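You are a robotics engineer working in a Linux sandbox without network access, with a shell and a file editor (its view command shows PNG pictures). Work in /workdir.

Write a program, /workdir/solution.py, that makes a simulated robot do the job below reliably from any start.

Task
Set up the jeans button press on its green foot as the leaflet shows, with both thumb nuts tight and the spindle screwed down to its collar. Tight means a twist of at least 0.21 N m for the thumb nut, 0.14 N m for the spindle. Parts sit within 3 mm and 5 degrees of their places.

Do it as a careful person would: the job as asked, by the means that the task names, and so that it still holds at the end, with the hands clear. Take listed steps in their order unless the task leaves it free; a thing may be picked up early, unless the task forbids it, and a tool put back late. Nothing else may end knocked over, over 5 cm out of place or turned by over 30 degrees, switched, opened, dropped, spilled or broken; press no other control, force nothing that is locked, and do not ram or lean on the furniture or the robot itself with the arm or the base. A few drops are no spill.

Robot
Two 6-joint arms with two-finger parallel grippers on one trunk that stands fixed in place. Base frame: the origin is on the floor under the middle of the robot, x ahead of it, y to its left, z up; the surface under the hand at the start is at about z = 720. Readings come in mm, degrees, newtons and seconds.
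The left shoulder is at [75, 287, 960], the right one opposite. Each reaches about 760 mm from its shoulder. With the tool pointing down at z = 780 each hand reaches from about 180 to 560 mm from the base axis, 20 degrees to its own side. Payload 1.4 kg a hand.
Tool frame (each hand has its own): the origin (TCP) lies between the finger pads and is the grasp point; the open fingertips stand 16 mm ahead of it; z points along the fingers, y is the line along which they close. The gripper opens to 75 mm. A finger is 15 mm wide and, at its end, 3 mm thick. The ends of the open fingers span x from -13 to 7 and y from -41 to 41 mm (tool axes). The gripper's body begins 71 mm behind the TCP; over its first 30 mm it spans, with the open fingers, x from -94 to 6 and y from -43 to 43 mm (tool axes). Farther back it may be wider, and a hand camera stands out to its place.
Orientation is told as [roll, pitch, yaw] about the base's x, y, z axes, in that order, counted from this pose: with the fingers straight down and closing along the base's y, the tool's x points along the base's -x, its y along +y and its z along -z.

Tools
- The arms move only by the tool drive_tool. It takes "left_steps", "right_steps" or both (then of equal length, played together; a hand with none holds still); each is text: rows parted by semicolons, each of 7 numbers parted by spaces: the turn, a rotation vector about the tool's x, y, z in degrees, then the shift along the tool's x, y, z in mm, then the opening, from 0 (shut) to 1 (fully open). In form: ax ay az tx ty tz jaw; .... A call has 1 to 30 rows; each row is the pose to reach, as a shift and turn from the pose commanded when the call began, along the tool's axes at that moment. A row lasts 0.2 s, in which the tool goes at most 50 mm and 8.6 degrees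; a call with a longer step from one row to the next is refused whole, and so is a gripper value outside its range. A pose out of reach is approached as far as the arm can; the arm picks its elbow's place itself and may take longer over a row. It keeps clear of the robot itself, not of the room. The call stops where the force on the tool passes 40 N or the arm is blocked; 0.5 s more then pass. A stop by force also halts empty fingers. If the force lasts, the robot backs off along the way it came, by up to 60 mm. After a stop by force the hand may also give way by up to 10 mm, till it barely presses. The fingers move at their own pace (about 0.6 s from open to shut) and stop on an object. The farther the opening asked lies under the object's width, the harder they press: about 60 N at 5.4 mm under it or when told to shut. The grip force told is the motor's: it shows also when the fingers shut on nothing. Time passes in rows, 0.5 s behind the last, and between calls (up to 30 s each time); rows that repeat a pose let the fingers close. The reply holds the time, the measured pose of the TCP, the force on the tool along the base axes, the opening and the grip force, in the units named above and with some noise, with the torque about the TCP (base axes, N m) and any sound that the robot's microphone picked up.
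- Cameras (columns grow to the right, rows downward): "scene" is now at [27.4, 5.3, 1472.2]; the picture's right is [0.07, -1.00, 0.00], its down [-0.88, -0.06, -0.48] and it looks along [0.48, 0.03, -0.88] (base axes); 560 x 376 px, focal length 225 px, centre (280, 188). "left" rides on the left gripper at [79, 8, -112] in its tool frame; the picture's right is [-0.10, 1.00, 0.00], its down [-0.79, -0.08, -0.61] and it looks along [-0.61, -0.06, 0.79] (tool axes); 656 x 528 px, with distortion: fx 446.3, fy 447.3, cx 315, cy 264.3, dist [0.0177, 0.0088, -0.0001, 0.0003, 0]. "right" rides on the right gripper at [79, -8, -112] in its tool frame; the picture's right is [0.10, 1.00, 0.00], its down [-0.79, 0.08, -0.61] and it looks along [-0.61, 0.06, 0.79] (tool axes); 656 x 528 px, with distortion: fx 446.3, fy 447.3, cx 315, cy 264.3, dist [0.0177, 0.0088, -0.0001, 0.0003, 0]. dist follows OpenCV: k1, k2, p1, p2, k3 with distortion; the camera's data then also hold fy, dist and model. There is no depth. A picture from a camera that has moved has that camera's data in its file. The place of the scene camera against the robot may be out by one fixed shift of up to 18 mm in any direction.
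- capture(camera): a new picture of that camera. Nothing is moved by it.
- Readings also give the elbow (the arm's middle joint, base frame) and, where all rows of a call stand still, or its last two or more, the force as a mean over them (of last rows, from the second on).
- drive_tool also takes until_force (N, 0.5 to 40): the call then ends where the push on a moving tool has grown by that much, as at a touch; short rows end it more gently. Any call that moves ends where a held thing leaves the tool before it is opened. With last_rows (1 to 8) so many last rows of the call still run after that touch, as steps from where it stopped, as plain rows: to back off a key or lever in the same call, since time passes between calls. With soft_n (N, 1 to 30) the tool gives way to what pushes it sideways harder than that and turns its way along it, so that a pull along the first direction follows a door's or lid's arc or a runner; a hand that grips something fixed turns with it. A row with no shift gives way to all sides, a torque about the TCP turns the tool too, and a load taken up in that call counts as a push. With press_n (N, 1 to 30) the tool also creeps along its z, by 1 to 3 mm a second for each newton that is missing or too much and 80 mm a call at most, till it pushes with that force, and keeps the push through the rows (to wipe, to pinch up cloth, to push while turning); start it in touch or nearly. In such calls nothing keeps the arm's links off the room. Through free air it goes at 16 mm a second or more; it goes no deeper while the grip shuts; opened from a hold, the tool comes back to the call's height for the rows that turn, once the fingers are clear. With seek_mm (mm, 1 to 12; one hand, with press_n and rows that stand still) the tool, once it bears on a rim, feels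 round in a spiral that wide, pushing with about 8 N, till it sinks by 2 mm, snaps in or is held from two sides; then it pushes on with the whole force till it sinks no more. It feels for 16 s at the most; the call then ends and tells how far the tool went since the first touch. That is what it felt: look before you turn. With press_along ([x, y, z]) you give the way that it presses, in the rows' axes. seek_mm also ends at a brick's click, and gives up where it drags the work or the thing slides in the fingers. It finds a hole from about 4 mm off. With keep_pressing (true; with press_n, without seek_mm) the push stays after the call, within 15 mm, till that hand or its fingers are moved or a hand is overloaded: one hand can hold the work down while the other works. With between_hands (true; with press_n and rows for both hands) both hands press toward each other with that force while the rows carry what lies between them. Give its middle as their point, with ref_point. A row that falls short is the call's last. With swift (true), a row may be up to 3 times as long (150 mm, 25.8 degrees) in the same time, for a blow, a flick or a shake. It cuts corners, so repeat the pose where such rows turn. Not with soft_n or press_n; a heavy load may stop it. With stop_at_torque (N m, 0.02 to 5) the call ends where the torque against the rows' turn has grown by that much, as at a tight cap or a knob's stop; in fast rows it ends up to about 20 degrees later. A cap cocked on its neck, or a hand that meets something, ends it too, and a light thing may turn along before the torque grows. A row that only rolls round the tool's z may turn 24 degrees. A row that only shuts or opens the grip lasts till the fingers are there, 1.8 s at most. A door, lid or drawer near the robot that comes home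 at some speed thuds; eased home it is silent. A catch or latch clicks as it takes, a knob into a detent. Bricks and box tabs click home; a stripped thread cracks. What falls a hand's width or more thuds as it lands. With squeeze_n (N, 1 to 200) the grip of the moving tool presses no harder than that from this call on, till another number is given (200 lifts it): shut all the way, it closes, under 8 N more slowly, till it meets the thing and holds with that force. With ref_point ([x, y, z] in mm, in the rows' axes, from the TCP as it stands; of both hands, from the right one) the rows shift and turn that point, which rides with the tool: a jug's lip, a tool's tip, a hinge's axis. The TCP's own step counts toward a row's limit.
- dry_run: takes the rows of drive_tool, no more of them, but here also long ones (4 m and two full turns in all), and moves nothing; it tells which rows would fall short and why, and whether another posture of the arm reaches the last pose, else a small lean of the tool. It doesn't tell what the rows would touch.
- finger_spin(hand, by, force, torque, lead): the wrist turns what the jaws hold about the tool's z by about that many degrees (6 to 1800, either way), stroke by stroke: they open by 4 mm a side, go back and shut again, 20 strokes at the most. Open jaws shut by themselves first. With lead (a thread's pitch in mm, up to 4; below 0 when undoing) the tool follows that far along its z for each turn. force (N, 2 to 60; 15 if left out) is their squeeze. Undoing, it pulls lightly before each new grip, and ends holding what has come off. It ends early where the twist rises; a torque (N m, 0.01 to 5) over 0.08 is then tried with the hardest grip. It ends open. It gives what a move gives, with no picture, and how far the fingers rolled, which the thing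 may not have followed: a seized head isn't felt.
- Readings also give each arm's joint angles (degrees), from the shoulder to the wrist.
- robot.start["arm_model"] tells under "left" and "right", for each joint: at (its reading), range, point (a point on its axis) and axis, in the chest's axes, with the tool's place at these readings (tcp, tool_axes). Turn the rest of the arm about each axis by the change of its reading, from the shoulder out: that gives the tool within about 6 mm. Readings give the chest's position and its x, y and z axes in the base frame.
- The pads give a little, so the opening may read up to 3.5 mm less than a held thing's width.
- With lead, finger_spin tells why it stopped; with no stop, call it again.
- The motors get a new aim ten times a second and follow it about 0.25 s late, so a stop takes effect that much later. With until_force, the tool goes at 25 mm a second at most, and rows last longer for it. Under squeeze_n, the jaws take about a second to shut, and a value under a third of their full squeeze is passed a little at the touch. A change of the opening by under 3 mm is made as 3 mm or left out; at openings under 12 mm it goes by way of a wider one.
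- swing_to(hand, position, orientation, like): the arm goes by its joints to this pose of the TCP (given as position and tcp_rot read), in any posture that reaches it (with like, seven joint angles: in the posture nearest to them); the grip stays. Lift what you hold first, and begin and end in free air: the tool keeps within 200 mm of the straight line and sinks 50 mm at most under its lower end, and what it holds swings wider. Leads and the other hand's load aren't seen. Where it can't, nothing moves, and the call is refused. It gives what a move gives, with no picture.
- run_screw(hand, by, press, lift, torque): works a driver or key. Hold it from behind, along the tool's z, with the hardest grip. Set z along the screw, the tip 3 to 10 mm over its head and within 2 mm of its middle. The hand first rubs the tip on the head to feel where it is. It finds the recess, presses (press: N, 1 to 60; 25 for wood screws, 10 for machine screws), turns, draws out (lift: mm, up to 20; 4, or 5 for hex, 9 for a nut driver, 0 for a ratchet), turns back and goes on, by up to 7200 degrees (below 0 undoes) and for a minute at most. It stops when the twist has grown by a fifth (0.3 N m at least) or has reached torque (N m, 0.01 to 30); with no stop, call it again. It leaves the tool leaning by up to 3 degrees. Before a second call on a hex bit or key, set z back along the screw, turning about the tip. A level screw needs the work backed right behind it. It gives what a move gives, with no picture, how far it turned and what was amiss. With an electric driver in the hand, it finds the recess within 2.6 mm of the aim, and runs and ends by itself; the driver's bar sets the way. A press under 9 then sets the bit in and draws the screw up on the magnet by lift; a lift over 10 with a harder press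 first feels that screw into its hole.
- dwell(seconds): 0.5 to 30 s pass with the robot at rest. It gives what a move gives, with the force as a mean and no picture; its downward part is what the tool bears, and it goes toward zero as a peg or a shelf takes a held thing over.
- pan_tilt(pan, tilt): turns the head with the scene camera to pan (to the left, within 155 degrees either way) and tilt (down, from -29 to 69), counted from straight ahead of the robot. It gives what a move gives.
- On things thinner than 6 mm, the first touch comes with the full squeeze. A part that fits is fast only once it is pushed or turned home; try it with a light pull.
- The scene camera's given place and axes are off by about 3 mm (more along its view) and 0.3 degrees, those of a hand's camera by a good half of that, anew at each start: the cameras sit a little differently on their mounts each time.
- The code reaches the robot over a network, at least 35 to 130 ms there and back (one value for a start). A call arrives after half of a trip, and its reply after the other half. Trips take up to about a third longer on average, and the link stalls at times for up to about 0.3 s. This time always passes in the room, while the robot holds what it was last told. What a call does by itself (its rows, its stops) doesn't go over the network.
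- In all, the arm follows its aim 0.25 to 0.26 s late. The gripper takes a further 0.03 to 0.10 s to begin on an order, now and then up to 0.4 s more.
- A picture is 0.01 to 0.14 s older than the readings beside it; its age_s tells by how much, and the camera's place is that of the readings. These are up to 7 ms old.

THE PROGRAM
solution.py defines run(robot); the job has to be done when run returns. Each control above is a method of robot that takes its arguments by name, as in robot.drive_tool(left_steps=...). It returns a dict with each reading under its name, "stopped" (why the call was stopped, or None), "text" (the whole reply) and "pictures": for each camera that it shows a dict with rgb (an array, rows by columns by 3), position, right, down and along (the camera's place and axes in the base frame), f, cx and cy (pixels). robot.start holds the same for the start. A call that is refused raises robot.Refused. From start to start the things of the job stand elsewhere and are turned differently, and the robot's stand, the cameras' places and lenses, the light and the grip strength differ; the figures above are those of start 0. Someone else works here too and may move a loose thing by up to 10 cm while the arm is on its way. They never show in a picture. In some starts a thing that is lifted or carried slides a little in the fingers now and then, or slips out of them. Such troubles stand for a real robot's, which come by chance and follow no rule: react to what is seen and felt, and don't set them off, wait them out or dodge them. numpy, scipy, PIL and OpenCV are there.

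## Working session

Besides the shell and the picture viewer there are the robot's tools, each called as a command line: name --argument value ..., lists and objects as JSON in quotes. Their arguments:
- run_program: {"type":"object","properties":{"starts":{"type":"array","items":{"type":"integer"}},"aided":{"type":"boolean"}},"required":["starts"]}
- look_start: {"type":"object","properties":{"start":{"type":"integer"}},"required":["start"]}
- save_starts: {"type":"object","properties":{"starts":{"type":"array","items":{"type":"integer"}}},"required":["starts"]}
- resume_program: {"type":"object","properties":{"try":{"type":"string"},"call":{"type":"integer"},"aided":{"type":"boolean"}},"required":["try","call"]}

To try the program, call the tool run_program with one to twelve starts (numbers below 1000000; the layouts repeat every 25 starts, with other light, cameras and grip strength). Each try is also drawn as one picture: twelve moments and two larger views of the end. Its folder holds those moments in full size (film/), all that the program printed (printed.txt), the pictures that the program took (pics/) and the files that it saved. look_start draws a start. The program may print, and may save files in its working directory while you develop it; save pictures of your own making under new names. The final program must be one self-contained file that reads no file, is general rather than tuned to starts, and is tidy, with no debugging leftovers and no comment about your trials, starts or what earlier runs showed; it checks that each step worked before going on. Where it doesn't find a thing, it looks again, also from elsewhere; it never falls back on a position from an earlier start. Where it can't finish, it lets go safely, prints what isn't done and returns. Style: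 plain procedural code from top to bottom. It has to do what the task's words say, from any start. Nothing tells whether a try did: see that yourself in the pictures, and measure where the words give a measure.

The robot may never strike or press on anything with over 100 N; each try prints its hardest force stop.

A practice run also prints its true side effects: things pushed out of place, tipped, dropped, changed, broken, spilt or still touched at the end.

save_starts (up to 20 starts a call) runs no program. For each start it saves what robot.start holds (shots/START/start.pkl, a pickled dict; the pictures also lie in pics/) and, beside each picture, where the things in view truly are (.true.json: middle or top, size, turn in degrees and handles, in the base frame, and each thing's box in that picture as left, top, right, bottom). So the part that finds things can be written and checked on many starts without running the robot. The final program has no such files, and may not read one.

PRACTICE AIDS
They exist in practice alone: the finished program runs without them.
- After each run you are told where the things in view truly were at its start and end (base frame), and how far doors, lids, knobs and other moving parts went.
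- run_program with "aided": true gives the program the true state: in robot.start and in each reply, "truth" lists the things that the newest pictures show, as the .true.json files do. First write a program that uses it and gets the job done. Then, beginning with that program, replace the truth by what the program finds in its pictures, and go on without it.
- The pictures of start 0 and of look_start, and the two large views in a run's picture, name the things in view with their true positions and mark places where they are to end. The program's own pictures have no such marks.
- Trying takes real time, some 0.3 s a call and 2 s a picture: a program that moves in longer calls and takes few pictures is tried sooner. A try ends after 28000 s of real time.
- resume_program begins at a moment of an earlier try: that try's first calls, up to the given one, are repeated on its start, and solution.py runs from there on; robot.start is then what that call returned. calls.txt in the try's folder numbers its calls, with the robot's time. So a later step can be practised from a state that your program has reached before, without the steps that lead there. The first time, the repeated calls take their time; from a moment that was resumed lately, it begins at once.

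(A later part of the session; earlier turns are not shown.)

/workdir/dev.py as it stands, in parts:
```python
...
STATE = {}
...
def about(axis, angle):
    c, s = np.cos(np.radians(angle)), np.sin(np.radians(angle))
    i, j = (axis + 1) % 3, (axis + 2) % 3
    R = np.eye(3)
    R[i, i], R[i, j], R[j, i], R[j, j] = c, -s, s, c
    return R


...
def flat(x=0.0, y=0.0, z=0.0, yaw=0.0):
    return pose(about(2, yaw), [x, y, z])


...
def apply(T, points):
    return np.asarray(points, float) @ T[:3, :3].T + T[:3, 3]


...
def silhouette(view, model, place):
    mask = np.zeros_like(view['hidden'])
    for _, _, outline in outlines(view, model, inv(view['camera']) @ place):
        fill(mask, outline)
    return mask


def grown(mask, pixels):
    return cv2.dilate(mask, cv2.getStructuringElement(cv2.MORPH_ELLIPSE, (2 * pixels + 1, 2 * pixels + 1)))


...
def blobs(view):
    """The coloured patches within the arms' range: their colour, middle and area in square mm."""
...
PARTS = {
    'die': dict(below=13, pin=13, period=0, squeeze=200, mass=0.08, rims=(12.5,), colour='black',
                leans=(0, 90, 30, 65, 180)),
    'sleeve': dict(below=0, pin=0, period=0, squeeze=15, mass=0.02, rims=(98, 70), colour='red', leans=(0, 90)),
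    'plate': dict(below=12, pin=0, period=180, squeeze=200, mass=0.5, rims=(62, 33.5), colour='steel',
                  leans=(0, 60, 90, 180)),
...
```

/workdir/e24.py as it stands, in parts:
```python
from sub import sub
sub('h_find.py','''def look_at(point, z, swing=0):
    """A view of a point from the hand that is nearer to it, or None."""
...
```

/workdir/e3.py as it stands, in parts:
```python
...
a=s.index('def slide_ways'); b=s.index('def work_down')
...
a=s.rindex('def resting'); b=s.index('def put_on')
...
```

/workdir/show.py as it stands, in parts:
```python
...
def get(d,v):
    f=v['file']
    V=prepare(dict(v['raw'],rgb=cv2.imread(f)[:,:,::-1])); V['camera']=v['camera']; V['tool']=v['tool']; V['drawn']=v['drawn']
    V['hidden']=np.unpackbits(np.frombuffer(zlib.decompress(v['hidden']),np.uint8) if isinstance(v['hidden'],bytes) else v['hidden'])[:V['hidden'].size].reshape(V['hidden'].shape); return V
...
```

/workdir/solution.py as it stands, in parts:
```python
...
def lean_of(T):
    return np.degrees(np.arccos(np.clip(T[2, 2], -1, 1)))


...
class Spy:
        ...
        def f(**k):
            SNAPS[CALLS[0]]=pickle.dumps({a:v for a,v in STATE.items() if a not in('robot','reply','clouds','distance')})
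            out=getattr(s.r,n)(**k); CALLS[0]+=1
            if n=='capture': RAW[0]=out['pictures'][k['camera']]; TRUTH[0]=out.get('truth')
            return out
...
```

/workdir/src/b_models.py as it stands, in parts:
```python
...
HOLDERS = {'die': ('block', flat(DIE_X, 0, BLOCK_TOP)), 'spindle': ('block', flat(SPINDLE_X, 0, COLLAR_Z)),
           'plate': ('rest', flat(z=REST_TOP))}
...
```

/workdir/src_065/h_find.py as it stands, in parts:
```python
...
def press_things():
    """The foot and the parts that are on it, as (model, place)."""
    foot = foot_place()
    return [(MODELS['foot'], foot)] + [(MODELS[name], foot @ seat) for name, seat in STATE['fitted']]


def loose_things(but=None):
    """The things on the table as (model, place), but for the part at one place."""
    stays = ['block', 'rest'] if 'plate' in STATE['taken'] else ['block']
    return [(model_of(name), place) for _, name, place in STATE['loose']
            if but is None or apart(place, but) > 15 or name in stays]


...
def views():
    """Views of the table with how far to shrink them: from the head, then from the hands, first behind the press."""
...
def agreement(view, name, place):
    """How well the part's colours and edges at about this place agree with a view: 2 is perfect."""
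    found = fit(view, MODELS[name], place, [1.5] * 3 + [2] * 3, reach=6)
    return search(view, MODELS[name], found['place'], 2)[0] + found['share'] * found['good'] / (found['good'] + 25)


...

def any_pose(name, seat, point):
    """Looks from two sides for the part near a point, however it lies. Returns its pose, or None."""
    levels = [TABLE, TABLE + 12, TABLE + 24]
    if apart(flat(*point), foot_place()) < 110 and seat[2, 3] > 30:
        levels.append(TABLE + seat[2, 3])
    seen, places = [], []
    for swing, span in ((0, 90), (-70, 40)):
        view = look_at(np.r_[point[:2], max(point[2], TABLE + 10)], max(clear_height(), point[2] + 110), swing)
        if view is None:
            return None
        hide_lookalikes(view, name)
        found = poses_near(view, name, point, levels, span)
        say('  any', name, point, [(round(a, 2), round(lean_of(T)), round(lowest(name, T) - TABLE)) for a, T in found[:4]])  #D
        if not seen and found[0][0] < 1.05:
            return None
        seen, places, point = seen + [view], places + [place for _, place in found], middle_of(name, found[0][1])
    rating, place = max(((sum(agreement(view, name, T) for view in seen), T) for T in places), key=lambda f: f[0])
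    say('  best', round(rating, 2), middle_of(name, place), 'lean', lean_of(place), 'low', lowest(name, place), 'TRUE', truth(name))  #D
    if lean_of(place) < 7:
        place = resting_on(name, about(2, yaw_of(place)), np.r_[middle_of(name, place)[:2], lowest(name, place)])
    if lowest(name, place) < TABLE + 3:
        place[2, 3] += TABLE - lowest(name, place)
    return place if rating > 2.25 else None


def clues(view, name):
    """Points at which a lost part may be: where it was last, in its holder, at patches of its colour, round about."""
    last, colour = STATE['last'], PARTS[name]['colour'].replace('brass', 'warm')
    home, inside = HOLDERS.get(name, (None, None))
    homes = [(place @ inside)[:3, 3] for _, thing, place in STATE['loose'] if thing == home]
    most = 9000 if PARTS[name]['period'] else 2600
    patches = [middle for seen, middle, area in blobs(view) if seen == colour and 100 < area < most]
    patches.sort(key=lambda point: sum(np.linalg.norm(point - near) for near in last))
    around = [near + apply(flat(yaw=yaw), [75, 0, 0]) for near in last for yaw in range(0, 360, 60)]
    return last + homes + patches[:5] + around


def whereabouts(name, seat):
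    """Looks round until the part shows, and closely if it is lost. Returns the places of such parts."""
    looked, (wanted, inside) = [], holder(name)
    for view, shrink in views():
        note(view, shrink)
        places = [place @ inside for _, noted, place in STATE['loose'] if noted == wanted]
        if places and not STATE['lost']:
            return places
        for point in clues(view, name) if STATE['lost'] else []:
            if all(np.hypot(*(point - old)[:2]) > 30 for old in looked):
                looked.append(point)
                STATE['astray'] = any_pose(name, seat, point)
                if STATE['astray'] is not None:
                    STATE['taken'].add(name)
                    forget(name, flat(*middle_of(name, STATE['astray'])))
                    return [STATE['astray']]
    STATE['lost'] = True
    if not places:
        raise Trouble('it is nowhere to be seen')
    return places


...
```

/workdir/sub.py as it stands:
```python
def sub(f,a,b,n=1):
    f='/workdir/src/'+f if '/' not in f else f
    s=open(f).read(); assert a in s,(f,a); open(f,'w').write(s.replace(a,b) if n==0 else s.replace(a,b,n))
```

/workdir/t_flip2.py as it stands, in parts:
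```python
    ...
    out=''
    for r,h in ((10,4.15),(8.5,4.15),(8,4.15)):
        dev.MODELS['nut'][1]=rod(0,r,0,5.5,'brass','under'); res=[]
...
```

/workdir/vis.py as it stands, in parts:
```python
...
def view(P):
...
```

```bash
cd /workdir; cat > e26.py <<'EOF'
from sub import sub
sub('h_find.py','''def clues(view, name):
    """Points at which a lost part may be: where it was last, in its holder, at patches of its colour, round about."""
''','''def patches_of(view, name):
    """The middles of the patches of a part's colour, the nearest to its last place first."""
    colour, most = PARTS[name]['colour'].replace('brass', 'warm'), 9000 if PARTS[name]['period'] else 2600
    patches = [middle for seen, middle, area in blobs(view) if seen == colour and 100 < area < most]
    return sorted(patches, key=lambda point: sum(np.linalg.norm(point - near) for near in STATE['last']))


def clues(view, name, shrink):
    """Points at which a lost part may be: where it was last, in its holder, at patches of its colour, round about.
    A part that touches a thing of its own colour makes a patch only with that thing masked."""
''')
sub('h_find.py','''    last, colour = STATE['last'], PARTS[name]['colour'].replace('brass', 'warm')
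    home, inside = HOLDERS.get(name, (None, None))
    homes = [(place @ inside)[:3, 3] for _, thing, place in STATE['loose'] if thing == home]
    most = 9000 if PARTS[name]['period'] else 2600
    patches = [middle for seen, middle, area in blobs(view) if seen == colour and 100 < area < most]
    patches.sort(key=lambda point: sum(np.linalg.norm(point - near) for near in last))
    around = [near + apply(flat(yaw=yaw), [75, 0, 0]) for near in last for yaw in range(0, 360, 60)]
    return last + homes + patches[:5] + around
''','''    home, inside = HOLDERS.get(name, (None, None))
    homes = [(place @ inside)[:3, 3] for _, thing, place in STATE['loose'] if thing == home]
    known = np.max([silhouette(view, model, place) for model, place in press_things() + loose_things()], axis=0)
    masked = dict(view, hidden=view['hidden'] | grown(known, 2 * shrink))
    around = [near + apply(flat(yaw=yaw), [75, 0, 0]) for near in STATE['last'] for yaw in range(0, 360, 60)]
    return STATE['last'] + homes + patches_of(view, name)[:5] + patches_of(masked, name)[:3] + around
''')
sub('h_find.py',"for point in clues(view, name) if","for point in clues(view, name, shrink) if")
EOF
python3 e26.py; python3 build.py; cat t_flip2.py | head -3; sed -i 's/for r,h in ((10,4.15),(8.5,4.15),(8,4.15)):/for r,h in ((8.5,4.15),):/' t_flip2.py; time python3 t_flip2.py
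```

```text
2306 lines
from show import *
import dev,re
dev.say=lambda *a:None
/048_start12 564 0  | r8.5 up 3.23 (-1) down 2.62 (2)
/048_start12 662 0  | r8.5 up 3.25 (-1) down 2.68 (2)
/048_start14 531 180  | r8.5 up 2.77 (-0) down 2.86 (-1)
/048_start14 568 0  | r8.5 up 2.37 (-1) down 1.84 (2)
/048_start14 668 0  | r8.5 up 3.10 (1) down 2.57 (3)
/048_start21 606 0  | r8.5 up 3.02 (2) down 2.63 (3)
/048_start21 696 0  | r8.5 up 3.17 (-1) down 2.57 (2)
/048_start22 592 0  | r8.5 up 3.01 (-2) down 2.60 (1)
/048_start22 700 0  | r8.5 up 3.13 (-1) down 2.56 (2)
s/048_start3 632 0  | r8.5 up 3.21 (0) down 2.58 (3)
s/048_start3 742 0  | r8.5 up 3.20 (0) down 2.68 (3)
s/048_start4 644 0  | r8.5 up 3.17 (3) down 2.65 (1)
s/048_start4 740 0  | r8.5 up 3.19 (3) down 2.64 (2)
055_start102 574 180  | r8.5 up 2.86 (-3) down 3.01 (-1)
055_start102 637 0  | r8.5 up 3.05 (-2) down 2.57 (1)
055_start104 464 0  | r8.5 up 3.28 (0) down 2.66 (3)
055_start105 407 0  | r8.5 up 3.15 (2) down 2.63 (4)
055_start105 492 0  | r8.5 up 3.12 (1) down 2.66 (3)
055_start106 423 0  | r8.5 up 3.17 (1) down 2.64 (4)
055_start115 410 0  | r8.5 up 3.10 (-1) down 2.61 (3)
055_start116 315 0  | r8.5 up 3.26 (0) down 2.66 (3)
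055_start116 483 0  | r8.5 up 3.10 (1) down 2.67 (3)
055_start120 471 0  | r8.5 up 3.19 (-0) down 2.59 (3)
055_start224 523 0  | r8.5 up 3.15 (-0) down 2.61 (4)
065_start100 670 0  | r8.5 up 3.26 (0) down 2.64 (3)
065_start102 656 0  | r8.5 up 3.17 (0) down 2.69 (3)
065_start109 607 0  | r8.5 up 3.19 (-0) down 2.68 (3)
065_start109 639 0  | r8.5 up 3.26 (-0) down 2.64 (2)
065_start109 704 0  | r8.5 up 3.28 (0) down 2.64 (4)
065_start109 1097 0  | r8.5 up 2.86 (-0) down 2.47 (-1)
065_start115 601 180  | r8.5 up 3.01 (-3) down 3.06 (-0)
065_start115 785 180  | r8.5 up 2.94 (-2) down 3.04 (-1)
065_start115 986 180  | r8.5 up 2.90 (-3) down 3.01 (-0)
065_start115 1082 0  | r8.5 up 3.15 (-0) down 2.66 (3)
065_start115 1129 0  | r8.5 up 3.13 (1) down 2.59 (4)
real	0m19.775s
user	0m16.889s
sys	0m2.760s
```

```bash
cd /workdir; cat > e27.py <<'EOF'
from sub import sub
sub('h_find.py','''def any_pose(name, seat, point):
''','''def evidence(seen, name, place):
    """The agreement with all the views. The hub of an upturned nut shows only faintly, so that pose is favoured."""
    return sum(agreement(view, name, place) for view in seen) + 0.15 * (name == 'nut' and lean_of(place) > 160)


def any_pose(name, seat, point):
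''')
sub('h_find.py',"max(((sum(agreement(view, name, T) for view in seen), T) for T in places), key=lambda f: f[0])","max(((evidence(seen, name, T), T) for T in places), key=lambda f: f[0])")
EOF
python3 e27.py; python3 build.py final; python3 lint.py; grep -n "#D\|say(\|keep(\|trace(\|rep(\|truth" solution.py; cp solution.py final_066.py; cp -r src src_066
```

```text
2223 lines
unused top ['run']
long [] blank3 False
['adrift', 'astray', 'bias', 'clouds', 'command', 'distance', 'dropped', 'errors', 'fitted', 'foot', 'foot views', 'gap', 'head', 'head shift', 'last', 'load', 'loose', 'lost', 'mount', 'nearer', 'plan', 'reply', 'robot', 'strain', 'taken', 'tried']
```

run_program --starts '[412,413,414,415,416,417,418,419,420,421,423,424]' --aided false

```text
start 412: the program ran to its end; ended at 1296 s after 789 calls; force stops 0; side effects: none; picture: runs/066_start412/film.png
truly, at the start (base frame, mm): cup die middle [532.0, -6.0, 756.0], turned -54.0 degrees; punch plate middle [417.0, 386.0, 743.0], turned -57.0 degrees; bridge middle [335.0, 211.0, 733.0], turned 60.0 degrees; spring sleeve middle [466.0, 256.0, 738.0], turned -44.0 degrees; spring sleeve middle [342.0, 40.0, 738.0], turned 65.0 degrees; thumb nut middle [547.0, 117.0, 728.0], turned -13.0 degrees; thumb nut middle [409.0, -230.0, 728.0], turned 73.0 degrees; spindle middle [582.0, -74.0, 765.0], turned -54.0 degrees; die block middle [559.0, -42.0, 738.0], turned -54.0 degrees; plate rest middle [417.0, 386.0, 731.0], turned -57.0 degrees; scrap tray middle [417.0, -375.0, 737.0], turned -90.0 degrees
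truly, at the end (base frame, mm): cup die middle [417.0, 100.0, 742.0], turned -11.0 degrees; punch plate middle [418.0, 100.0, 779.0], turned -90.0 degrees; bridge middle [417.0, 99.0, 825.0], turned 90.0 degrees; spring sleeve middle [417.0, 152.0, 760.0], turned -61.0 degrees; thumb nut middle [417.0, 48.0, 838.0], turned 51.0 degrees; thumb nut middle [417.0, 152.0, 838.0], turned 158.0 degrees; spindle middle [417.0, 99.0, 835.0], turned -10.0 degrees; clamp nut middle [407.0, -600.0, 869.0], turned -90.0 degrees; grader lid middle [407.0, -600.0, 844.0], turned -90.0 degrees; plate rest middle [417.0, 386.0, 731.0], turned -57.0 degrees; scrap tray middle [417.0, -375.0, 737.0], turned -90.0 degrees; red sieve middle [407.0, -600.0, 822.0], turned -90.0 degrees; cracked sieve middle [407.0, -600.0, 801.0], turned -90.0 degrees; blue sieve middle [407.0, -600.0, 780.0], turned -90.0 degrees; green sieve middle [407.0, -600.0, 759.0], turned -90.0 degrees
The press is set up.

start 413: the program ran to its end; ended at 1324 s after 808 calls; force stops 0; side effects: none; picture: runs/066_start413/film.png
truly, at the start (base frame, mm): cup die middle [519.0, -163.0, 756.0], turned -66.0 degrees; punch plate middle [537.0, 272.0, 743.0], turned -93.0 degrees; bridge middle [395.0, 134.0, 733.0], turned 124.0 degrees; spring sleeve middle [653.0, 223.0, 738.0], turned 39.0 degrees; spring sleeve middle [604.0, 332.0, 738.0], turned 130.0 degrees; thumb nut middle [664.0, 69.0, 728.0], turned 137.0 degrees; thumb nut middle [347.0, -175.0, 728.0], turned 110.0 degrees; spindle middle [554.0, -241.0, 765.0], turned -66.0 degrees; plate rest middle [537.0, 272.0, 731.0], turned -93.0 degrees; die block middle [537.0, -205.0, 738.0], turned -66.0 degrees
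truly, at the end (base frame, mm): cup die middle [517.0, 50.0, 742.0], turned -19.0 degrees; punch plate middle [517.0, 50.0, 779.0], turned -90.0 degrees; bridge middle [517.0, 50.0, 825.0], turned 89.0 degrees; spring sleeve middle [517.0, -2.0, 760.0], turned 98.0 degrees; thumb nut middle [517.0, 102.0, 838.0], turned -175.0 degrees; thumb nut middle [517.0, -2.0, 838.0], turned 115.0 degrees; spindle middle [517.0, 50.0, 835.0], turned -20.0 degrees; scrap tray middle [517.0, -425.0, 737.0], turned -90.0 degrees; die block middle [535.0, -203.0, 738.0], turned -66.0 degrees; plate rest middle [536.0, 272.0, 731.0], turned -93.0 degrees
The press is set up.

start 414: the program ran to its end; ended at 1297 s after 773 calls; force stops 0; side effects: none; picture: runs/066_start414/film.png
truly, at the start (base frame, mm): cup die middle [441.0, -306.0, 756.0], turned -110.0 degrees; punch plate middle [617.0, 0.0, 743.0], turned -148.0 degrees; bridge middle [535.0, 81.0, 733.0], turned 62.0 degrees; spring sleeve middle [674.0, -120.0, 738.0], turned 168.0 degrees; spring sleeve middle [570.0, 223.0, 738.0], turned -18.0 degrees; thumb nut middle [349.0, -8.0, 728.0], turned 148.0 degrees; thumb nut middle [400.0, -80.0, 728.0], turned 176.0 degrees; spindle middle [411.0, -386.0, 765.0], turned -110.0 degrees; die block middle [425.0, -349.0, 738.0], turned -110.0 degrees; plate rest middle [617.0, 0.0, 731.0], turned -148.0 degrees; scrap tray middle [136.0, -454.0, 737.0], turned -135.0 degrees
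truly, at the end (base frame, mm): cup die middle [472.0, -118.0, 742.0], turned -155.0 degrees; punch plate middle [472.0, -118.0, 779.0], turned -135.0 degrees; bridge middle [472.0, -118.0, 825.0], turned 45.0 degrees; spring sleeve middle [435.0, -154.0, 760.0], turned 173.0 degrees; spring sleeve middle [509.0, -81.0, 760.0], turned -118.0 degrees; thumb nut middle [435.0, -155.0, 838.0], turned 180.0 degrees; thumb nut middle [508.0, -81.0, 838.0], turned -178.0 degrees; spindle middle [472.0, -118.0, 835.0], turned -95.0 degrees; die block middle [425.0, -349.0, 738.0], turned -110.0 degrees; scrap tray middle [136.0, -454.0, 737.0], turned -135.0 degrees
The press is set up.

start 415: the program ran to its end; ended at 1304 s after 799 calls; force stops 0; side effects: none; picture: runs/066_start415/film.png
truly, at the start (base frame, mm): cup die middle [597.0, -32.0, 756.0], turned -101.0 degrees; punch plate middle [418.0, 296.0, 743.0], turned -110.0 degrees; bridge middle [578.0, 209.0, 733.0], turned 81.0 degrees; spring sleeve middle [497.0, 1.0, 738.0], turned 22.0 degrees; spring sleeve middle [342.0, -68.0, 738.0], turned 179.0 degrees; thumb nut middle [401.0, -204.0, 728.0], turned -148.0 degrees; thumb nut middle [260.0, 77.0, 728.0], turned 89.0 degrees; spindle middle [580.0, -115.0, 765.0], turned -101.0 degrees; clamp nut middle [407.0, -650.0, 869.0], turned -90.0 degrees; plate rest middle [418.0, 296.0, 731.0], turned -110.0 degrees; grader lid middle [407.0, -650.0, 844.0], turned -90.0 degrees; scrap tray middle [417.0, -425.0, 737.0], turned -90.0 degrees; red sieve middle [407.0, -650.0, 822.0], turned -90.0 degrees; cracked sieve middle [407.0, -650.0, 801.0], turned -90.0 degrees; blue sieve middle [407.0, -650.0, 780.0],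 turned -90.0 degrees; green sieve middle [407.0, -650.0, 759.0], turned -90.0 degrees
truly, at the end (base frame, mm): cup die middle [417.0, 50.0, 742.0], turned -71.0 degrees; punch plate middle [416.0, 50.0, 779.0], turned 90.0 degrees; bridge middle [417.0, 49.0, 825.0], turned -90.0 degrees; spring sleeve middle [417.0, 102.0, 760.0], turned 22.0 degrees; thumb nut middle [417.0, -2.0, 838.0], turned -97.0 degrees; thumb nut middle [417.0, 102.0, 838.0], turned -178.0 degrees; spindle middle [417.0, 49.0, 835.0], turned -80.0 degrees; scrap tray middle [417.0, -425.0, 737.0], turned -90.0 degrees; plate rest middle [417.0, 296.0, 731.0], turned -110.0 degrees; clamp nut middle [407.0, -650.0, 869.0], turned -90.0 degrees; grader lid middle [407.0, -650.0, 844.0], turned -90.0 degrees; red sieve middle [407.0, -650.0, 822.0], turned -90.0 degrees; cracked sieve middle [407.0, -650.0, 801.0], turned -90.0 degrees
The bridge: the left hand was stopped: stopped in row 22 (left hand): the held thing left the tool; the commanded pose is now the measured one.
The press is set up.

start 416: the program ran to its end; ended at 1294 s after 795 calls; force stops 0; side effects: none; picture: runs/066_start416/film.png
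truly, at the start (base frame, mm): cup die middle [502.0, -169.0, 756.0], turned -123.0 degrees; punch plate middle [581.0, 279.0, 743.0], turned -66.0 degrees; bridge middle [407.0, 300.0, 733.0], turned -101.0 degrees; spring sleeve middle [634.0, 111.0, 738.0], turned -32.0 degrees; spring sleeve middle [345.0, -20.0, 738.0], turned 144.0 degrees; thumb nut middle [589.0, 22.0, 728.0], turned 22.0 degrees; thumb nut middle [303.0, -157.0, 728.0], turned 49.0 degrees; spindle middle [456.0, -241.0, 765.0], turned -123.0 degrees; die block middle [478.0, -207.0, 738.0], turned -123.0 degrees; plate rest middle [581.0, 279.0, 731.0], turned -66.0 degrees
truly, at the end (base frame, mm): cup die middle [467.0, 50.0, 742.0], turned -140.0 degrees; punch plate middle [466.0, 50.0, 779.0], turned -90.0 degrees; bridge middle [466.0, 50.0, 825.0], turned 90.0 degrees; spring sleeve middle [467.0, 102.0, 760.0], turned -42.0 degrees; spring sleeve middle [467.0, -2.0, 760.0], turned 144.0 degrees; thumb nut middle [467.0, 102.0, 838.0], turned 94.0 degrees; thumb nut middle [467.0, -2.0, 838.0], turned 49.0 degrees; spindle middle [466.0, 50.0, 835.0], turned -80.0 degrees; scrap tray middle [467.0, -425.0, 737.0], turned -90.0 degrees; die block middle [476.0, -208.0, 738.0], turned -122.0 degrees; clamp nut middle [457.0, -650.0, 869.0], turned -90.0 degrees; grader lid middle [457.0, -650.0, 844.0], turned -90.0 degrees; red sieve middle [457.0, -650.0, 822.0], turned -90.0 degrees
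The press is set up.

start 417: the program ran to its end; ended at 1249 s after 784 calls; force stops 0; side effects: none; picture: runs/066_start417/film.png
truly, at the start (base frame, mm): cup die middle [557.0, -127.0, 756.0], turned -119.0 degrees; punch plate middle [563.0, 167.0, 743.0], turned -115.0 degrees; bridge middle [354.0, 372.0, 733.0], turned 162.0 degrees; spring sleeve middle [360.0, 167.0, 738.0], turned 7.0 degrees; spring sleeve middle [256.0, 151.0, 738.0], turned -122.0 degrees; thumb nut middle [263.0, 77.0, 728.0], turned -78.0 degrees; thumb nut middle [527.0, -14.0, 728.0], turned -79.0 degrees; spindle middle [516.0, -202.0, 765.0], turned -119.0 degrees; clamp nut middle [407.0, -650.0, 869.0], turned -90.0 degrees; scrap tray middle [417.0, -425.0, 737.0], turned -90.0 degrees; grader lid middle [407.0, -650.0, 844.0], turned -90.0 degrees; red sieve middle [407.0, -650.0, 822.0], turned -90.0 degrees; cracked sieve middle [407.0, -650.0, 801.0], turned -90.0 degrees; blue sieve middle [407.0, -650.0, 780.0], turned -90.0 degrees; green sieve middle [407.0, -650.0, 759.0], turned -90.0 degrees; grader base middle [407.0, -650.0, 795.0], turned -90.0 degrees
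truly, at the end (base frame, mm): cup die middle [417.0, 50.0, 742.0], turned -140.0 degrees; punch plate middle [417.0, 51.0, 779.0], turned 90.0 degrees; bridge middle [417.0, 50.0, 825.0], turned 90.0 degrees; spring sleeve middle [417.0, 102.0, 760.0], turned -170.0 degrees; thumb nut middle [417.0, -2.0, 838.0], turned -101.0 degrees; thumb nut middle [417.0, 102.0, 838.0], turned 10.0 degrees; spindle middle [417.0, 50.0, 835.0], turned -80.0 degrees; scrap tray middle [417.0, -425.0, 737.0], turned -90.0 degrees; clamp nut middle [407.0, -650.0, 869.0], turned -90.0 degrees; grader lid middle [407.0, -650.0, 844.0], turned -90.0 degrees; red sieve middle [407.0, -650.0, 822.0], turned -90.0 degrees; cracked sieve middle [407.0, -650.0, 801.0], turned -90.0 degrees
The bridge: it is not where it was seen.
The press is set up.

start 418: the program ran to its end; ended at 1303 s after 781 calls; force stops 0; side effects: none; picture: runs/066_start418/film.png
truly, at the start (base frame, mm): cup die middle [597.0, -94.0, 756.0], turned -111.0 degrees; punch plate middle [622.0, 262.0, 743.0], turned -77.0 degrees; bridge middle [484.0, 335.0, 733.0], turned 87.0 degrees; spring sleeve middle [360.0, 363.0, 738.0], turned -34.0 degrees; spring sleeve middle [429.0, 40.0, 738.0], turned -114.0 degrees; thumb nut middle [372.0, 173.0, 728.0], turned 82.0 degrees; thumb nut middle [345.0, 91.0, 728.0], turned -102.0 degrees; spindle middle [567.0, -174.0, 765.0], turned -111.0 degrees; die block middle [581.0, -136.0, 738.0], turned -111.0 degrees; plate rest middle [622.0, 262.0, 731.0], turned -77.0 degrees
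truly, at the end (base frame, mm): cup die middle [517.0, 100.0, 742.0], turned -72.0 degrees; punch plate middle [517.0, 100.0, 779.0], turned -90.0 degrees; bridge middle [517.0, 99.0, 825.0], turned -89.0 degrees; spring sleeve middle [518.0, 152.0, 760.0], turned -67.0 degrees; spring sleeve middle [517.0, 48.0, 760.0], turned -106.0 degrees; thumb nut middle [517.0, 152.0, 838.0], turned 109.0 degrees; thumb nut middle [517.0, 48.0, 838.0], turned -60.0 degrees; spindle middle [517.0, 99.0, 835.0], turned -80.0 degrees; clamp nut middle [507.0, -600.0, 869.0], turned -90.0 degrees; grader lid middle [507.0, -600.0, 844.0], turned -90.0 degrees; scrap tray middle [517.0, -375.0, 737.0], turned -90.0 degrees; red sieve middle [507.0, -600.0, 822.0], turned -90.0 degrees; cracked sieve middle [507.0, -600.0, 801.0], turned -90.0 degrees
The plate: the left hand was stopped: a pose is out of reach.
The press is set up.

start 419: the program ran to its end; ended at 1463 s after 854 calls; force stops 0; side effects: none; picture: runs/066_start419/film.png
truly, at the start (base frame, mm): cup die middle [399.0, -35.0, 756.0], turned -79.0 degrees; punch plate middle [631.0, 272.0, 743.0], turned -89.0 degrees; bridge middle [428.0, 392.0, 733.0], turned -134.0 degrees; spring sleeve middle [369.0, 210.0, 738.0], turned -168.0 degrees; spring sleeve middle [319.0, 349.0, 738.0], turned -88.0 degrees; thumb nut middle [564.0, 67.0, 728.0], turned -119.0 degrees; thumb nut middle [530.0, -120.0, 728.0], turned 167.0 degrees; spindle middle [415.0, -119.0, 765.0], turned -79.0 degrees; clamp nut middle [457.0, -600.0, 869.0], turned -90.0 degrees; grader lid middle [457.0, -600.0, 844.0], turned -90.0 degrees; scrap tray middle [467.0, -375.0, 737.0], turned -90.0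 degrees; red sieve middle [457.0, -600.0, 822.0], turned -90.0 degrees; cracked sieve middle [457.0, -600.0, 801.0], turned -90.0 degrees; blue sieve middle [457.0, -600.0, 780.0], turned -90.0 degrees; green sieve middle [457.0, -600.0, 759.0], turned -90.0 degrees; grader base middle [457.0, -600.0, 795.0], turned -90.0 degrees
truly, at the end (base frame, mm): cup die middle [467.0, 100.0, 742.0], turned -30.0 degrees; punch plate middle [467.0, 100.0, 779.0], turned -90.0 degrees; bridge middle [467.0, 99.0, 825.0], turned 90.0 degrees; spring sleeve middle [467.0, 47.0, 760.0], turned -176.0 degrees; spring sleeve middle [467.0, 153.0, 760.0], turned -128.0 degrees; thumb nut middle [467.0, 152.0, 838.0], turned -19.0 degrees; thumb nut middle [467.0, 48.0, 838.0], turned -145.0 degrees; spindle middle [467.0, 99.0, 835.0], turned 180.0 degrees; clamp nut middle [457.0, -600.0, 869.0], turned -90.0 degrees; grader lid middle [457.0, -600.0, 844.0], turned -90.0 degrees; scrap tray middle [467.0, -375.0, 737.0], turned -90.0 degrees; red sieve middle [457.0, -600.0, 822.0], turned -90.0 degrees; cracked sieve middle [457.0, -600.0, 801.0], turned -90.0 degrees; blue sieve middle [457.0, -600.0, 780.0], turned -90.0 degrees; die block middle [405.0, -77.0, 738.0], turned -79.0 degrees
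The sleeve: it is not where it was seen.
The spindle: it is not in the fingers.
The press is set up.

start 420: the program ran to its end; ended at 1837 s after 1121 calls; force stops 0; side effects: none; picture: runs/066_start420/film.png
truly, at the start (base frame, mm): cup die middle [651.0, -124.0, 756.0], turned -68.0 degrees; punch plate middle [668.0, 276.0, 743.0], turned -55.0 degrees; bridge middle [429.0, 257.0, 733.0], turned -163.0 degrees; spring sleeve middle [428.0, 118.0, 738.0], turned -118.0 degrees; spring sleeve middle [361.0, 329.0, 738.0], turned 70.0 degrees; thumb nut middle [450.0, -50.0, 728.0], turned -122.0 degrees; thumb nut middle [518.0, -103.0, 728.0], turned -105.0 degrees; spindle middle [684.0, -203.0, 765.0], turned -68.0 degrees; clamp nut middle [507.0, -650.0, 869.0], turned -90.0 degrees; grader lid middle [507.0, -650.0, 844.0], turned -90.0 degrees; scrap tray middle [517.0, -425.0, 737.0], turned -90.0 degrees; red sieve middle [507.0, -650.0, 822.0], turned -90.0 degrees; cracked sieve middle [507.0, -650.0, 801.0], turned -90.0 degrees; blue sieve middle [507.0, -650.0, 780.0], turned -90.0 degrees; green sieve middle [507.0, -650.0, 759.0], turned -90.0 degrees; grader base middle [507.0, -650.0, 795.0], turned -90.0 degrees
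truly, at the end (base frame, mm): cup die middle [518.0, 50.0, 742.0], turned -80.0 degrees; punch plate middle [517.0, 50.0, 779.0], turned -90.0 degrees; bridge middle [517.0, 49.0, 825.0], turned 91.0 degrees; spring sleeve middle [517.0, -2.0, 760.0], turned -144.0 degrees; spring sleeve middle [517.0, 102.0, 760.0], turned 18.0 degrees; thumb nut middle [517.0, 102.0, 838.0], turned 134.0 degrees; thumb nut middle [517.0, -2.0, 838.0], turned -69.0 degrees; spindle middle [517.0, 49.0, 835.0], turned -20.0 degrees; scrap tray middle [517.0, -425.0, 737.0], turned -90.0 degrees; clamp nut middle [507.0, -650.0, 869.0], turned -90.0 degrees
The nut: the left hand was stopped: stopped in row 3 (left hand): the held thing left the tool; the commanded pose is now the measured one.
The nut: the right hand was stopped: stopped in row 5 (right hand): the held thing left the tool; the commanded pose is now the measured one.
The nut: the left hand was stopped: stopped in row 4 (left hand): the held thing left the tool; the commanded pose is now the measured one.
The press is set up.

start 421: the program ran to its end; ended at 1678 s after 979 calls; force stops 0; side effects: none; picture: runs/066_start421/film.png
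truly, at the start (base frame, mm): cup die middle [501.0, -78.0, 756.0], turned -76.0 degrees; punch plate middle [413.0, 347.0, 743.0], turned -58.0 degrees; bridge middle [547.0, 197.0, 733.0], turned 162.0 degrees; spring sleeve middle [516.0, 57.0, 738.0], turned -145.0 degrees; spring sleeve middle [429.0, -73.0, 738.0], turned 118.0 degrees; thumb nut middle [322.0, -116.0, 728.0], turned 0.0 degrees; thumb nut middle [606.0, 3.0, 728.0], turned 35.0 degrees; spindle middle [522.0, -160.0, 765.0], turned -76.0 degrees; die block middle [512.0, -121.0, 738.0], turned -76.0 degrees; plate rest middle [413.0, 347.0, 731.0], turned -58.0 degrees; scrap tray middle [417.0, -375.0, 737.0], turned -90.0 degrees
truly, at the end (base frame, mm): cup die middle [417.0, 100.0, 742.0], turned -101.0 degrees; punch plate middle [417.0, 99.0, 779.0], turned -90.0 degrees; bridge middle [417.0, 99.0, 825.0], turned 90.0 degrees; spring sleeve middle [417.0, 152.0, 760.0], turned -130.0 degrees; spring sleeve middle [417.0, 48.0, 760.0], turned 126.0 degrees; thumb nut middle [417.0, 152.0, 838.0], turned -171.0 degrees; thumb nut middle [417.0, 48.0, 838.0], turned 106.0 degrees; spindle middle [417.0, 99.0, 835.0], turned -70.0 degrees; clamp nut middle [407.0, -600.0, 869.0], turned -90.0 degrees; grader lid middle [407.0, -600.0, 844.0], turned -90.0 degrees; scrap tray middle [417.0, -375.0, 737.0], turned -90.0 degrees; plate rest middle [413.0, 347.0, 731.0], turned -58.0 degrees; red sieve middle [407.0, -600.0, 822.0], turned -90.0 degrees; cracked sieve middle [407.0, -600.0, 801.0], turned -90.0 degrees; blue sieve middle [407.0, -600.0, 780.0], turned -90.0 degrees; green sieve middle [407.0, -600.0, 759.0], turned -90.0 degrees
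The nut: the left hand was stopped: stopped in row 8 (left hand): the held thing left the tool; the commanded pose is now the measured one.
The nut: it is not where it was seen.
The press is set up.

start 423: the program ran to its end; ended at 1314 s after 801 calls; force stops 0; side effects: none; picture: runs/066_start423/film.png
truly, at the start (base frame, mm): cup die middle [439.0, -239.0, 756.0], turned -124.0 degrees; punch plate middle [692.0, 27.0, 743.0], turned -145.0 degrees; bridge middle [613.0, 163.0, 733.0], turned 175.0 degrees; spring sleeve middle [393.0, 112.0, 738.0], turned 95.0 degrees; spring sleeve middle [513.0, 90.0, 738.0], turned 2.0 degrees; thumb nut middle [596.0, -113.0, 728.0], turned 51.0 degrees; thumb nut middle [364.0, -43.0, 728.0], turned -96.0 degrees; spindle middle [391.0, -309.0, 765.0], turned -124.0 degrees; die block middle [414.0, -276.0, 738.0], turned -124.0 degrees; scrap tray middle [136.0, -383.0, 737.0], turned -135.0 degrees
truly, at the end (base frame, mm): cup die middle [472.0, -47.0, 742.0], turned 175.0 degrees; punch plate middle [472.0, -47.0, 779.0], turned -135.0 degrees; bridge middle [472.0, -47.0, 825.0], turned 45.0 degrees; spring sleeve middle [435.0, -84.0, 760.0], turned 79.0 degrees; thumb nut middle [508.0, -11.0, 838.0], turned 74.0 degrees; thumb nut middle [435.0, -84.0, 838.0], turned -66.0 degrees; spindle middle [472.0, -47.0, 835.0], turned -85.0 degrees; die block middle [414.0, -276.0, 738.0], turned -124.0 degrees; scrap tray middle [136.0, -383.0, 737.0], turned -135.0 degrees
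The spindle: the right hand was stopped: stopped in row 9 (right hand): the held thing left the tool; the commanded pose is now the measured one.
The press is set up.

start 424: the program ran to its end; ended at 1329 s after 785 calls; force stops 0; side effects: none; picture: runs/066_start424/film.png
truly, at the start (base frame, mm): cup die middle [371.0, -341.0, 756.0], turned -133.0 degrees; punch plate middle [752.0, -54.0, 743.0], turned -172.0 degrees; bridge middle [451.0, 99.0, 733.0], turned -158.0 degrees; spring sleeve middle [756.0, 102.0, 738.0], turned 6.0 degrees; spring sleeve middle [624.0, -82.0, 738.0], turned -149.0 degrees; thumb nut middle [364.0, -91.0, 728.0], turned -78.0 degrees; thumb nut middle [493.0, -236.0, 728.0], turned 40.0 degrees; spindle middle [313.0, -404.0, 765.0], turned -133.0 degrees; die block middle [340.0, -374.0, 738.0], turned -133.0 degrees; leaflet middle [633.0, -374.0, 853.0], turned -141.0 degrees; scrap tray middle [136.0, -454.0, 737.0], turned -135.0 degrees
truly, at the end (base frame, mm): cup die middle [472.0, -118.0, 742.0], turned 145.0 degrees; punch plate middle [472.0, -118.0, 779.0], turned -135.0 degrees; bridge middle [473.0, -118.0, 825.0], turned -135.0 degrees; spring sleeve middle [508.0, -81.0, 760.0], turned -22.0 degrees; spring sleeve middle [435.0, -155.0, 760.0], turned -147.0 degrees; thumb nut middle [508.0, -81.0, 838.0], turned -66.0 degrees; thumb nut middle [435.0, -155.0, 838.0], turned 109.0 degrees; spindle middle [473.0, -118.0, 835.0], turned -95.0 degrees; die block middle [340.0, -374.0, 738.0], turned -133.0 degrees; scrap tray middle [136.0, -454.0, 737.0], turned -135.0 degrees; leaflet middle [633.0, -374.0, 853.0], turned -141.0 degrees
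The press is set up.
```

```bash
cd /workdir; cat endsheet.py; ls runs/066_start412 runs/066_start412/film; python3 endsheet.py 066
```

```text
"""Contact sheet: for each start, a late hand picture with two large red blobs (the sleeves on the press)."""
import sys,glob,os,json,cv2,numpy as np
run=sys.argv[1]; ims=[]
for d in sorted(glob.glob('runs/%s_start*'%run)):
    fs=sorted([f for f in glob.glob(d+'/pics/*.png') if 'scene' not in f],key=lambda f:int(os.path.basename(f).split('_')[0]))
    best=(0,fs[-1])
    for k,f in enumerate(fs):
        im=cv2.imread(f).astype(int); b,g,r=im[...,0],im[...,1],im[...,2]
        m=((r>1.9*g)&(r>1.9*b)&(r>45)).astype(np.uint8)
        n,l,st,c=cv2.connectedComponentsWithStats(m)
        a=np.sort(st[1:,4])[::-1]
        green=((g>1.4*r)&(g>1.05*b)&(g>25)).sum()
        if len(a)>1 and green>25000 and a[1]>best[0]: best=(a[1],f)
    f=best[1]
    im=cv2.resize(cv2.imread(f)[::-1,::-1][130:],(390,237))
    cv2.putText(im,d[-3:]+' '+os.path.basename(f),(5,20),0,0.6,(0,0,255),2); ims.append(im)
while len(ims)%4: ims.append(ims[0]*0)
cv2.imwrite('v/a.png',np.vstack([np.hstack(ims[i:i+4]) for i in range(0,len(ims),4)]))
runs/066_start412:
calls.txt
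film
film.png
pics
printed.txt
solution.py

runs/066_start412/film:
00_0s.png
01_47s.png
02_88s.png
03_157s.png
04_245s.png
05_342s.png
06_482s.png
07_597s.png
08_703s.png
09_916s.png
10_1099s.png
11_1296s.png
```

View /workdir/v/a.png

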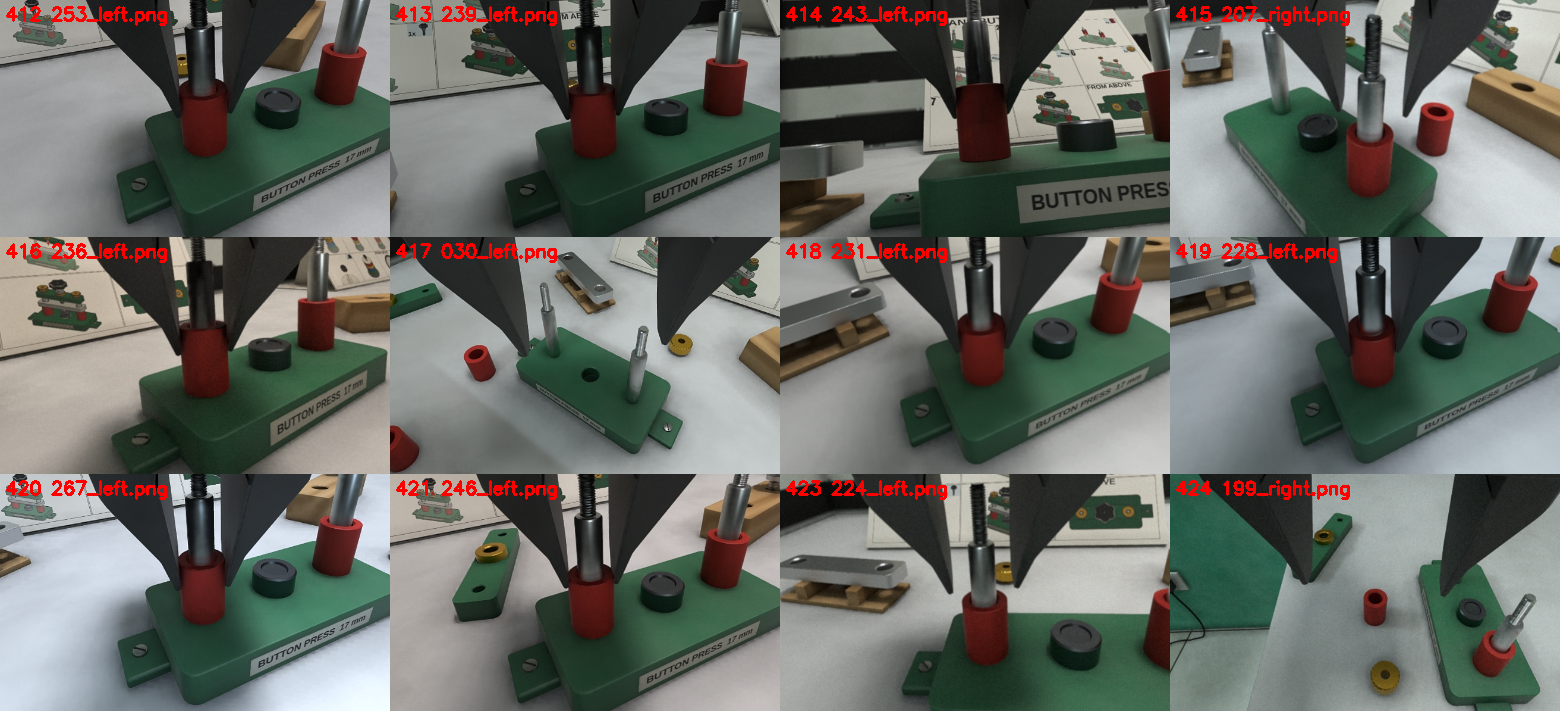

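View /workdir/runs/066_start423/film.png

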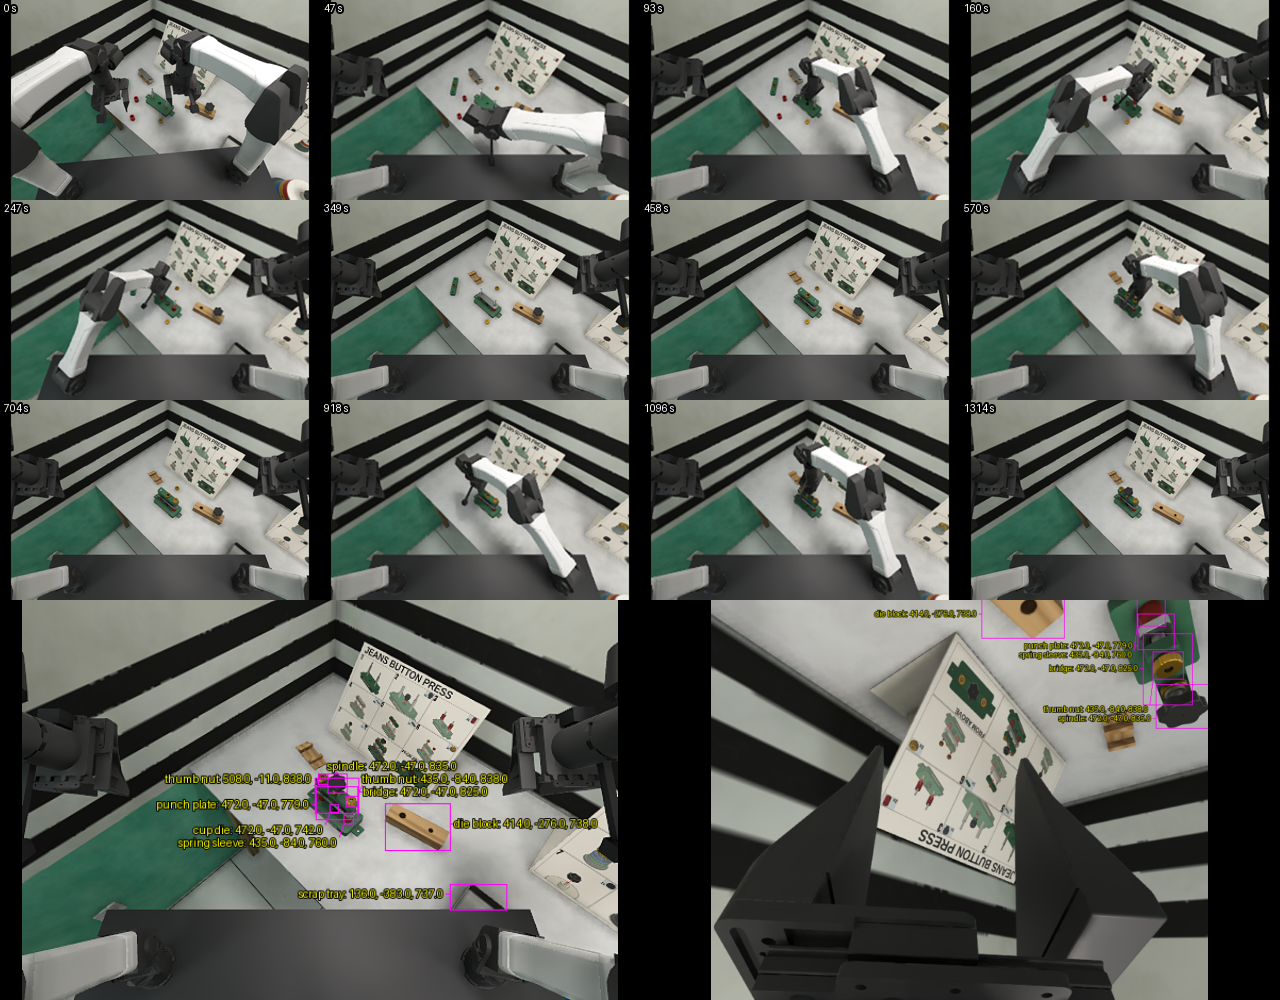

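```bash
cd /workdir; cat sheet.py; for s in 415 417; do ls runs/066_start$s/pics/*.png | sed 's/.*\///' | awk -F_ '$1>225 && $1<300' | tr '\n' ' '; echo; done
```

```text
import sys,glob,os,cv2,numpy as np
run=sys.argv[1]; ims=[]
for c in sys.argv[2:]:
    f=glob.glob('/workdir/runs/%s/pics/%03d_*.png'%(run,int(c)))[0]; im=cv2.imread(f)
    im=im[110:528,70:590].copy() if 'scene' not in f else cv2.resize(im,(520,418))
    im=np.clip(im*1.35,0,255).astype('uint8')
    cv2.putText(im,os.path.basename(f),(5,20),0,0.7,(0,0,255),2); ims.append(im)
n=3 if len(ims)>4 or len(ims)==3 else 2
while len(ims)%n: ims.append(ims[0]*0)
cv2.imwrite('/workdir/v/a.png',np.vstack([np.hstack(ims[i:i+n]) for i in range(0,len(ims),n)]))
228_left.png 234_left.png 242_left.png 246_left.png 264_left.png 269_left.png 271_scene.png 276_left.png 279_left.png 287_left.png 290_left.png 295_left.png 
233_right.png 238_right.png 240_scene.png 245_left.png 248_left.png 255_left.png 259_left.png 264_left.png 268_left.png 274_left.png 283_left.png 298_left.png 
```

```bash
cd /workdir; python3 - <<'EOF'
import cv2,numpy as np
fs=['runs/066_start415/pics/264_left.png','runs/066_start415/pics/269_left.png','runs/066_start417/pics/233_right.png','runs/066_start417/pics/238_right.png']
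ims=[]
for f in fs:
    im=np.clip(cv2.resize(cv2.imread(f)[::-1,::-1][100:],(390,254))*1.3,0,255).astype('uint8'); cv2.putText(im,f[14:17]+' '+f[-13:],(5,20),0,0.6,(0,0,255),2); ims.append(im)
cv2.imwrite('v/a.png',np.hstack(ims))
EOF
```

```text
(no output)
```

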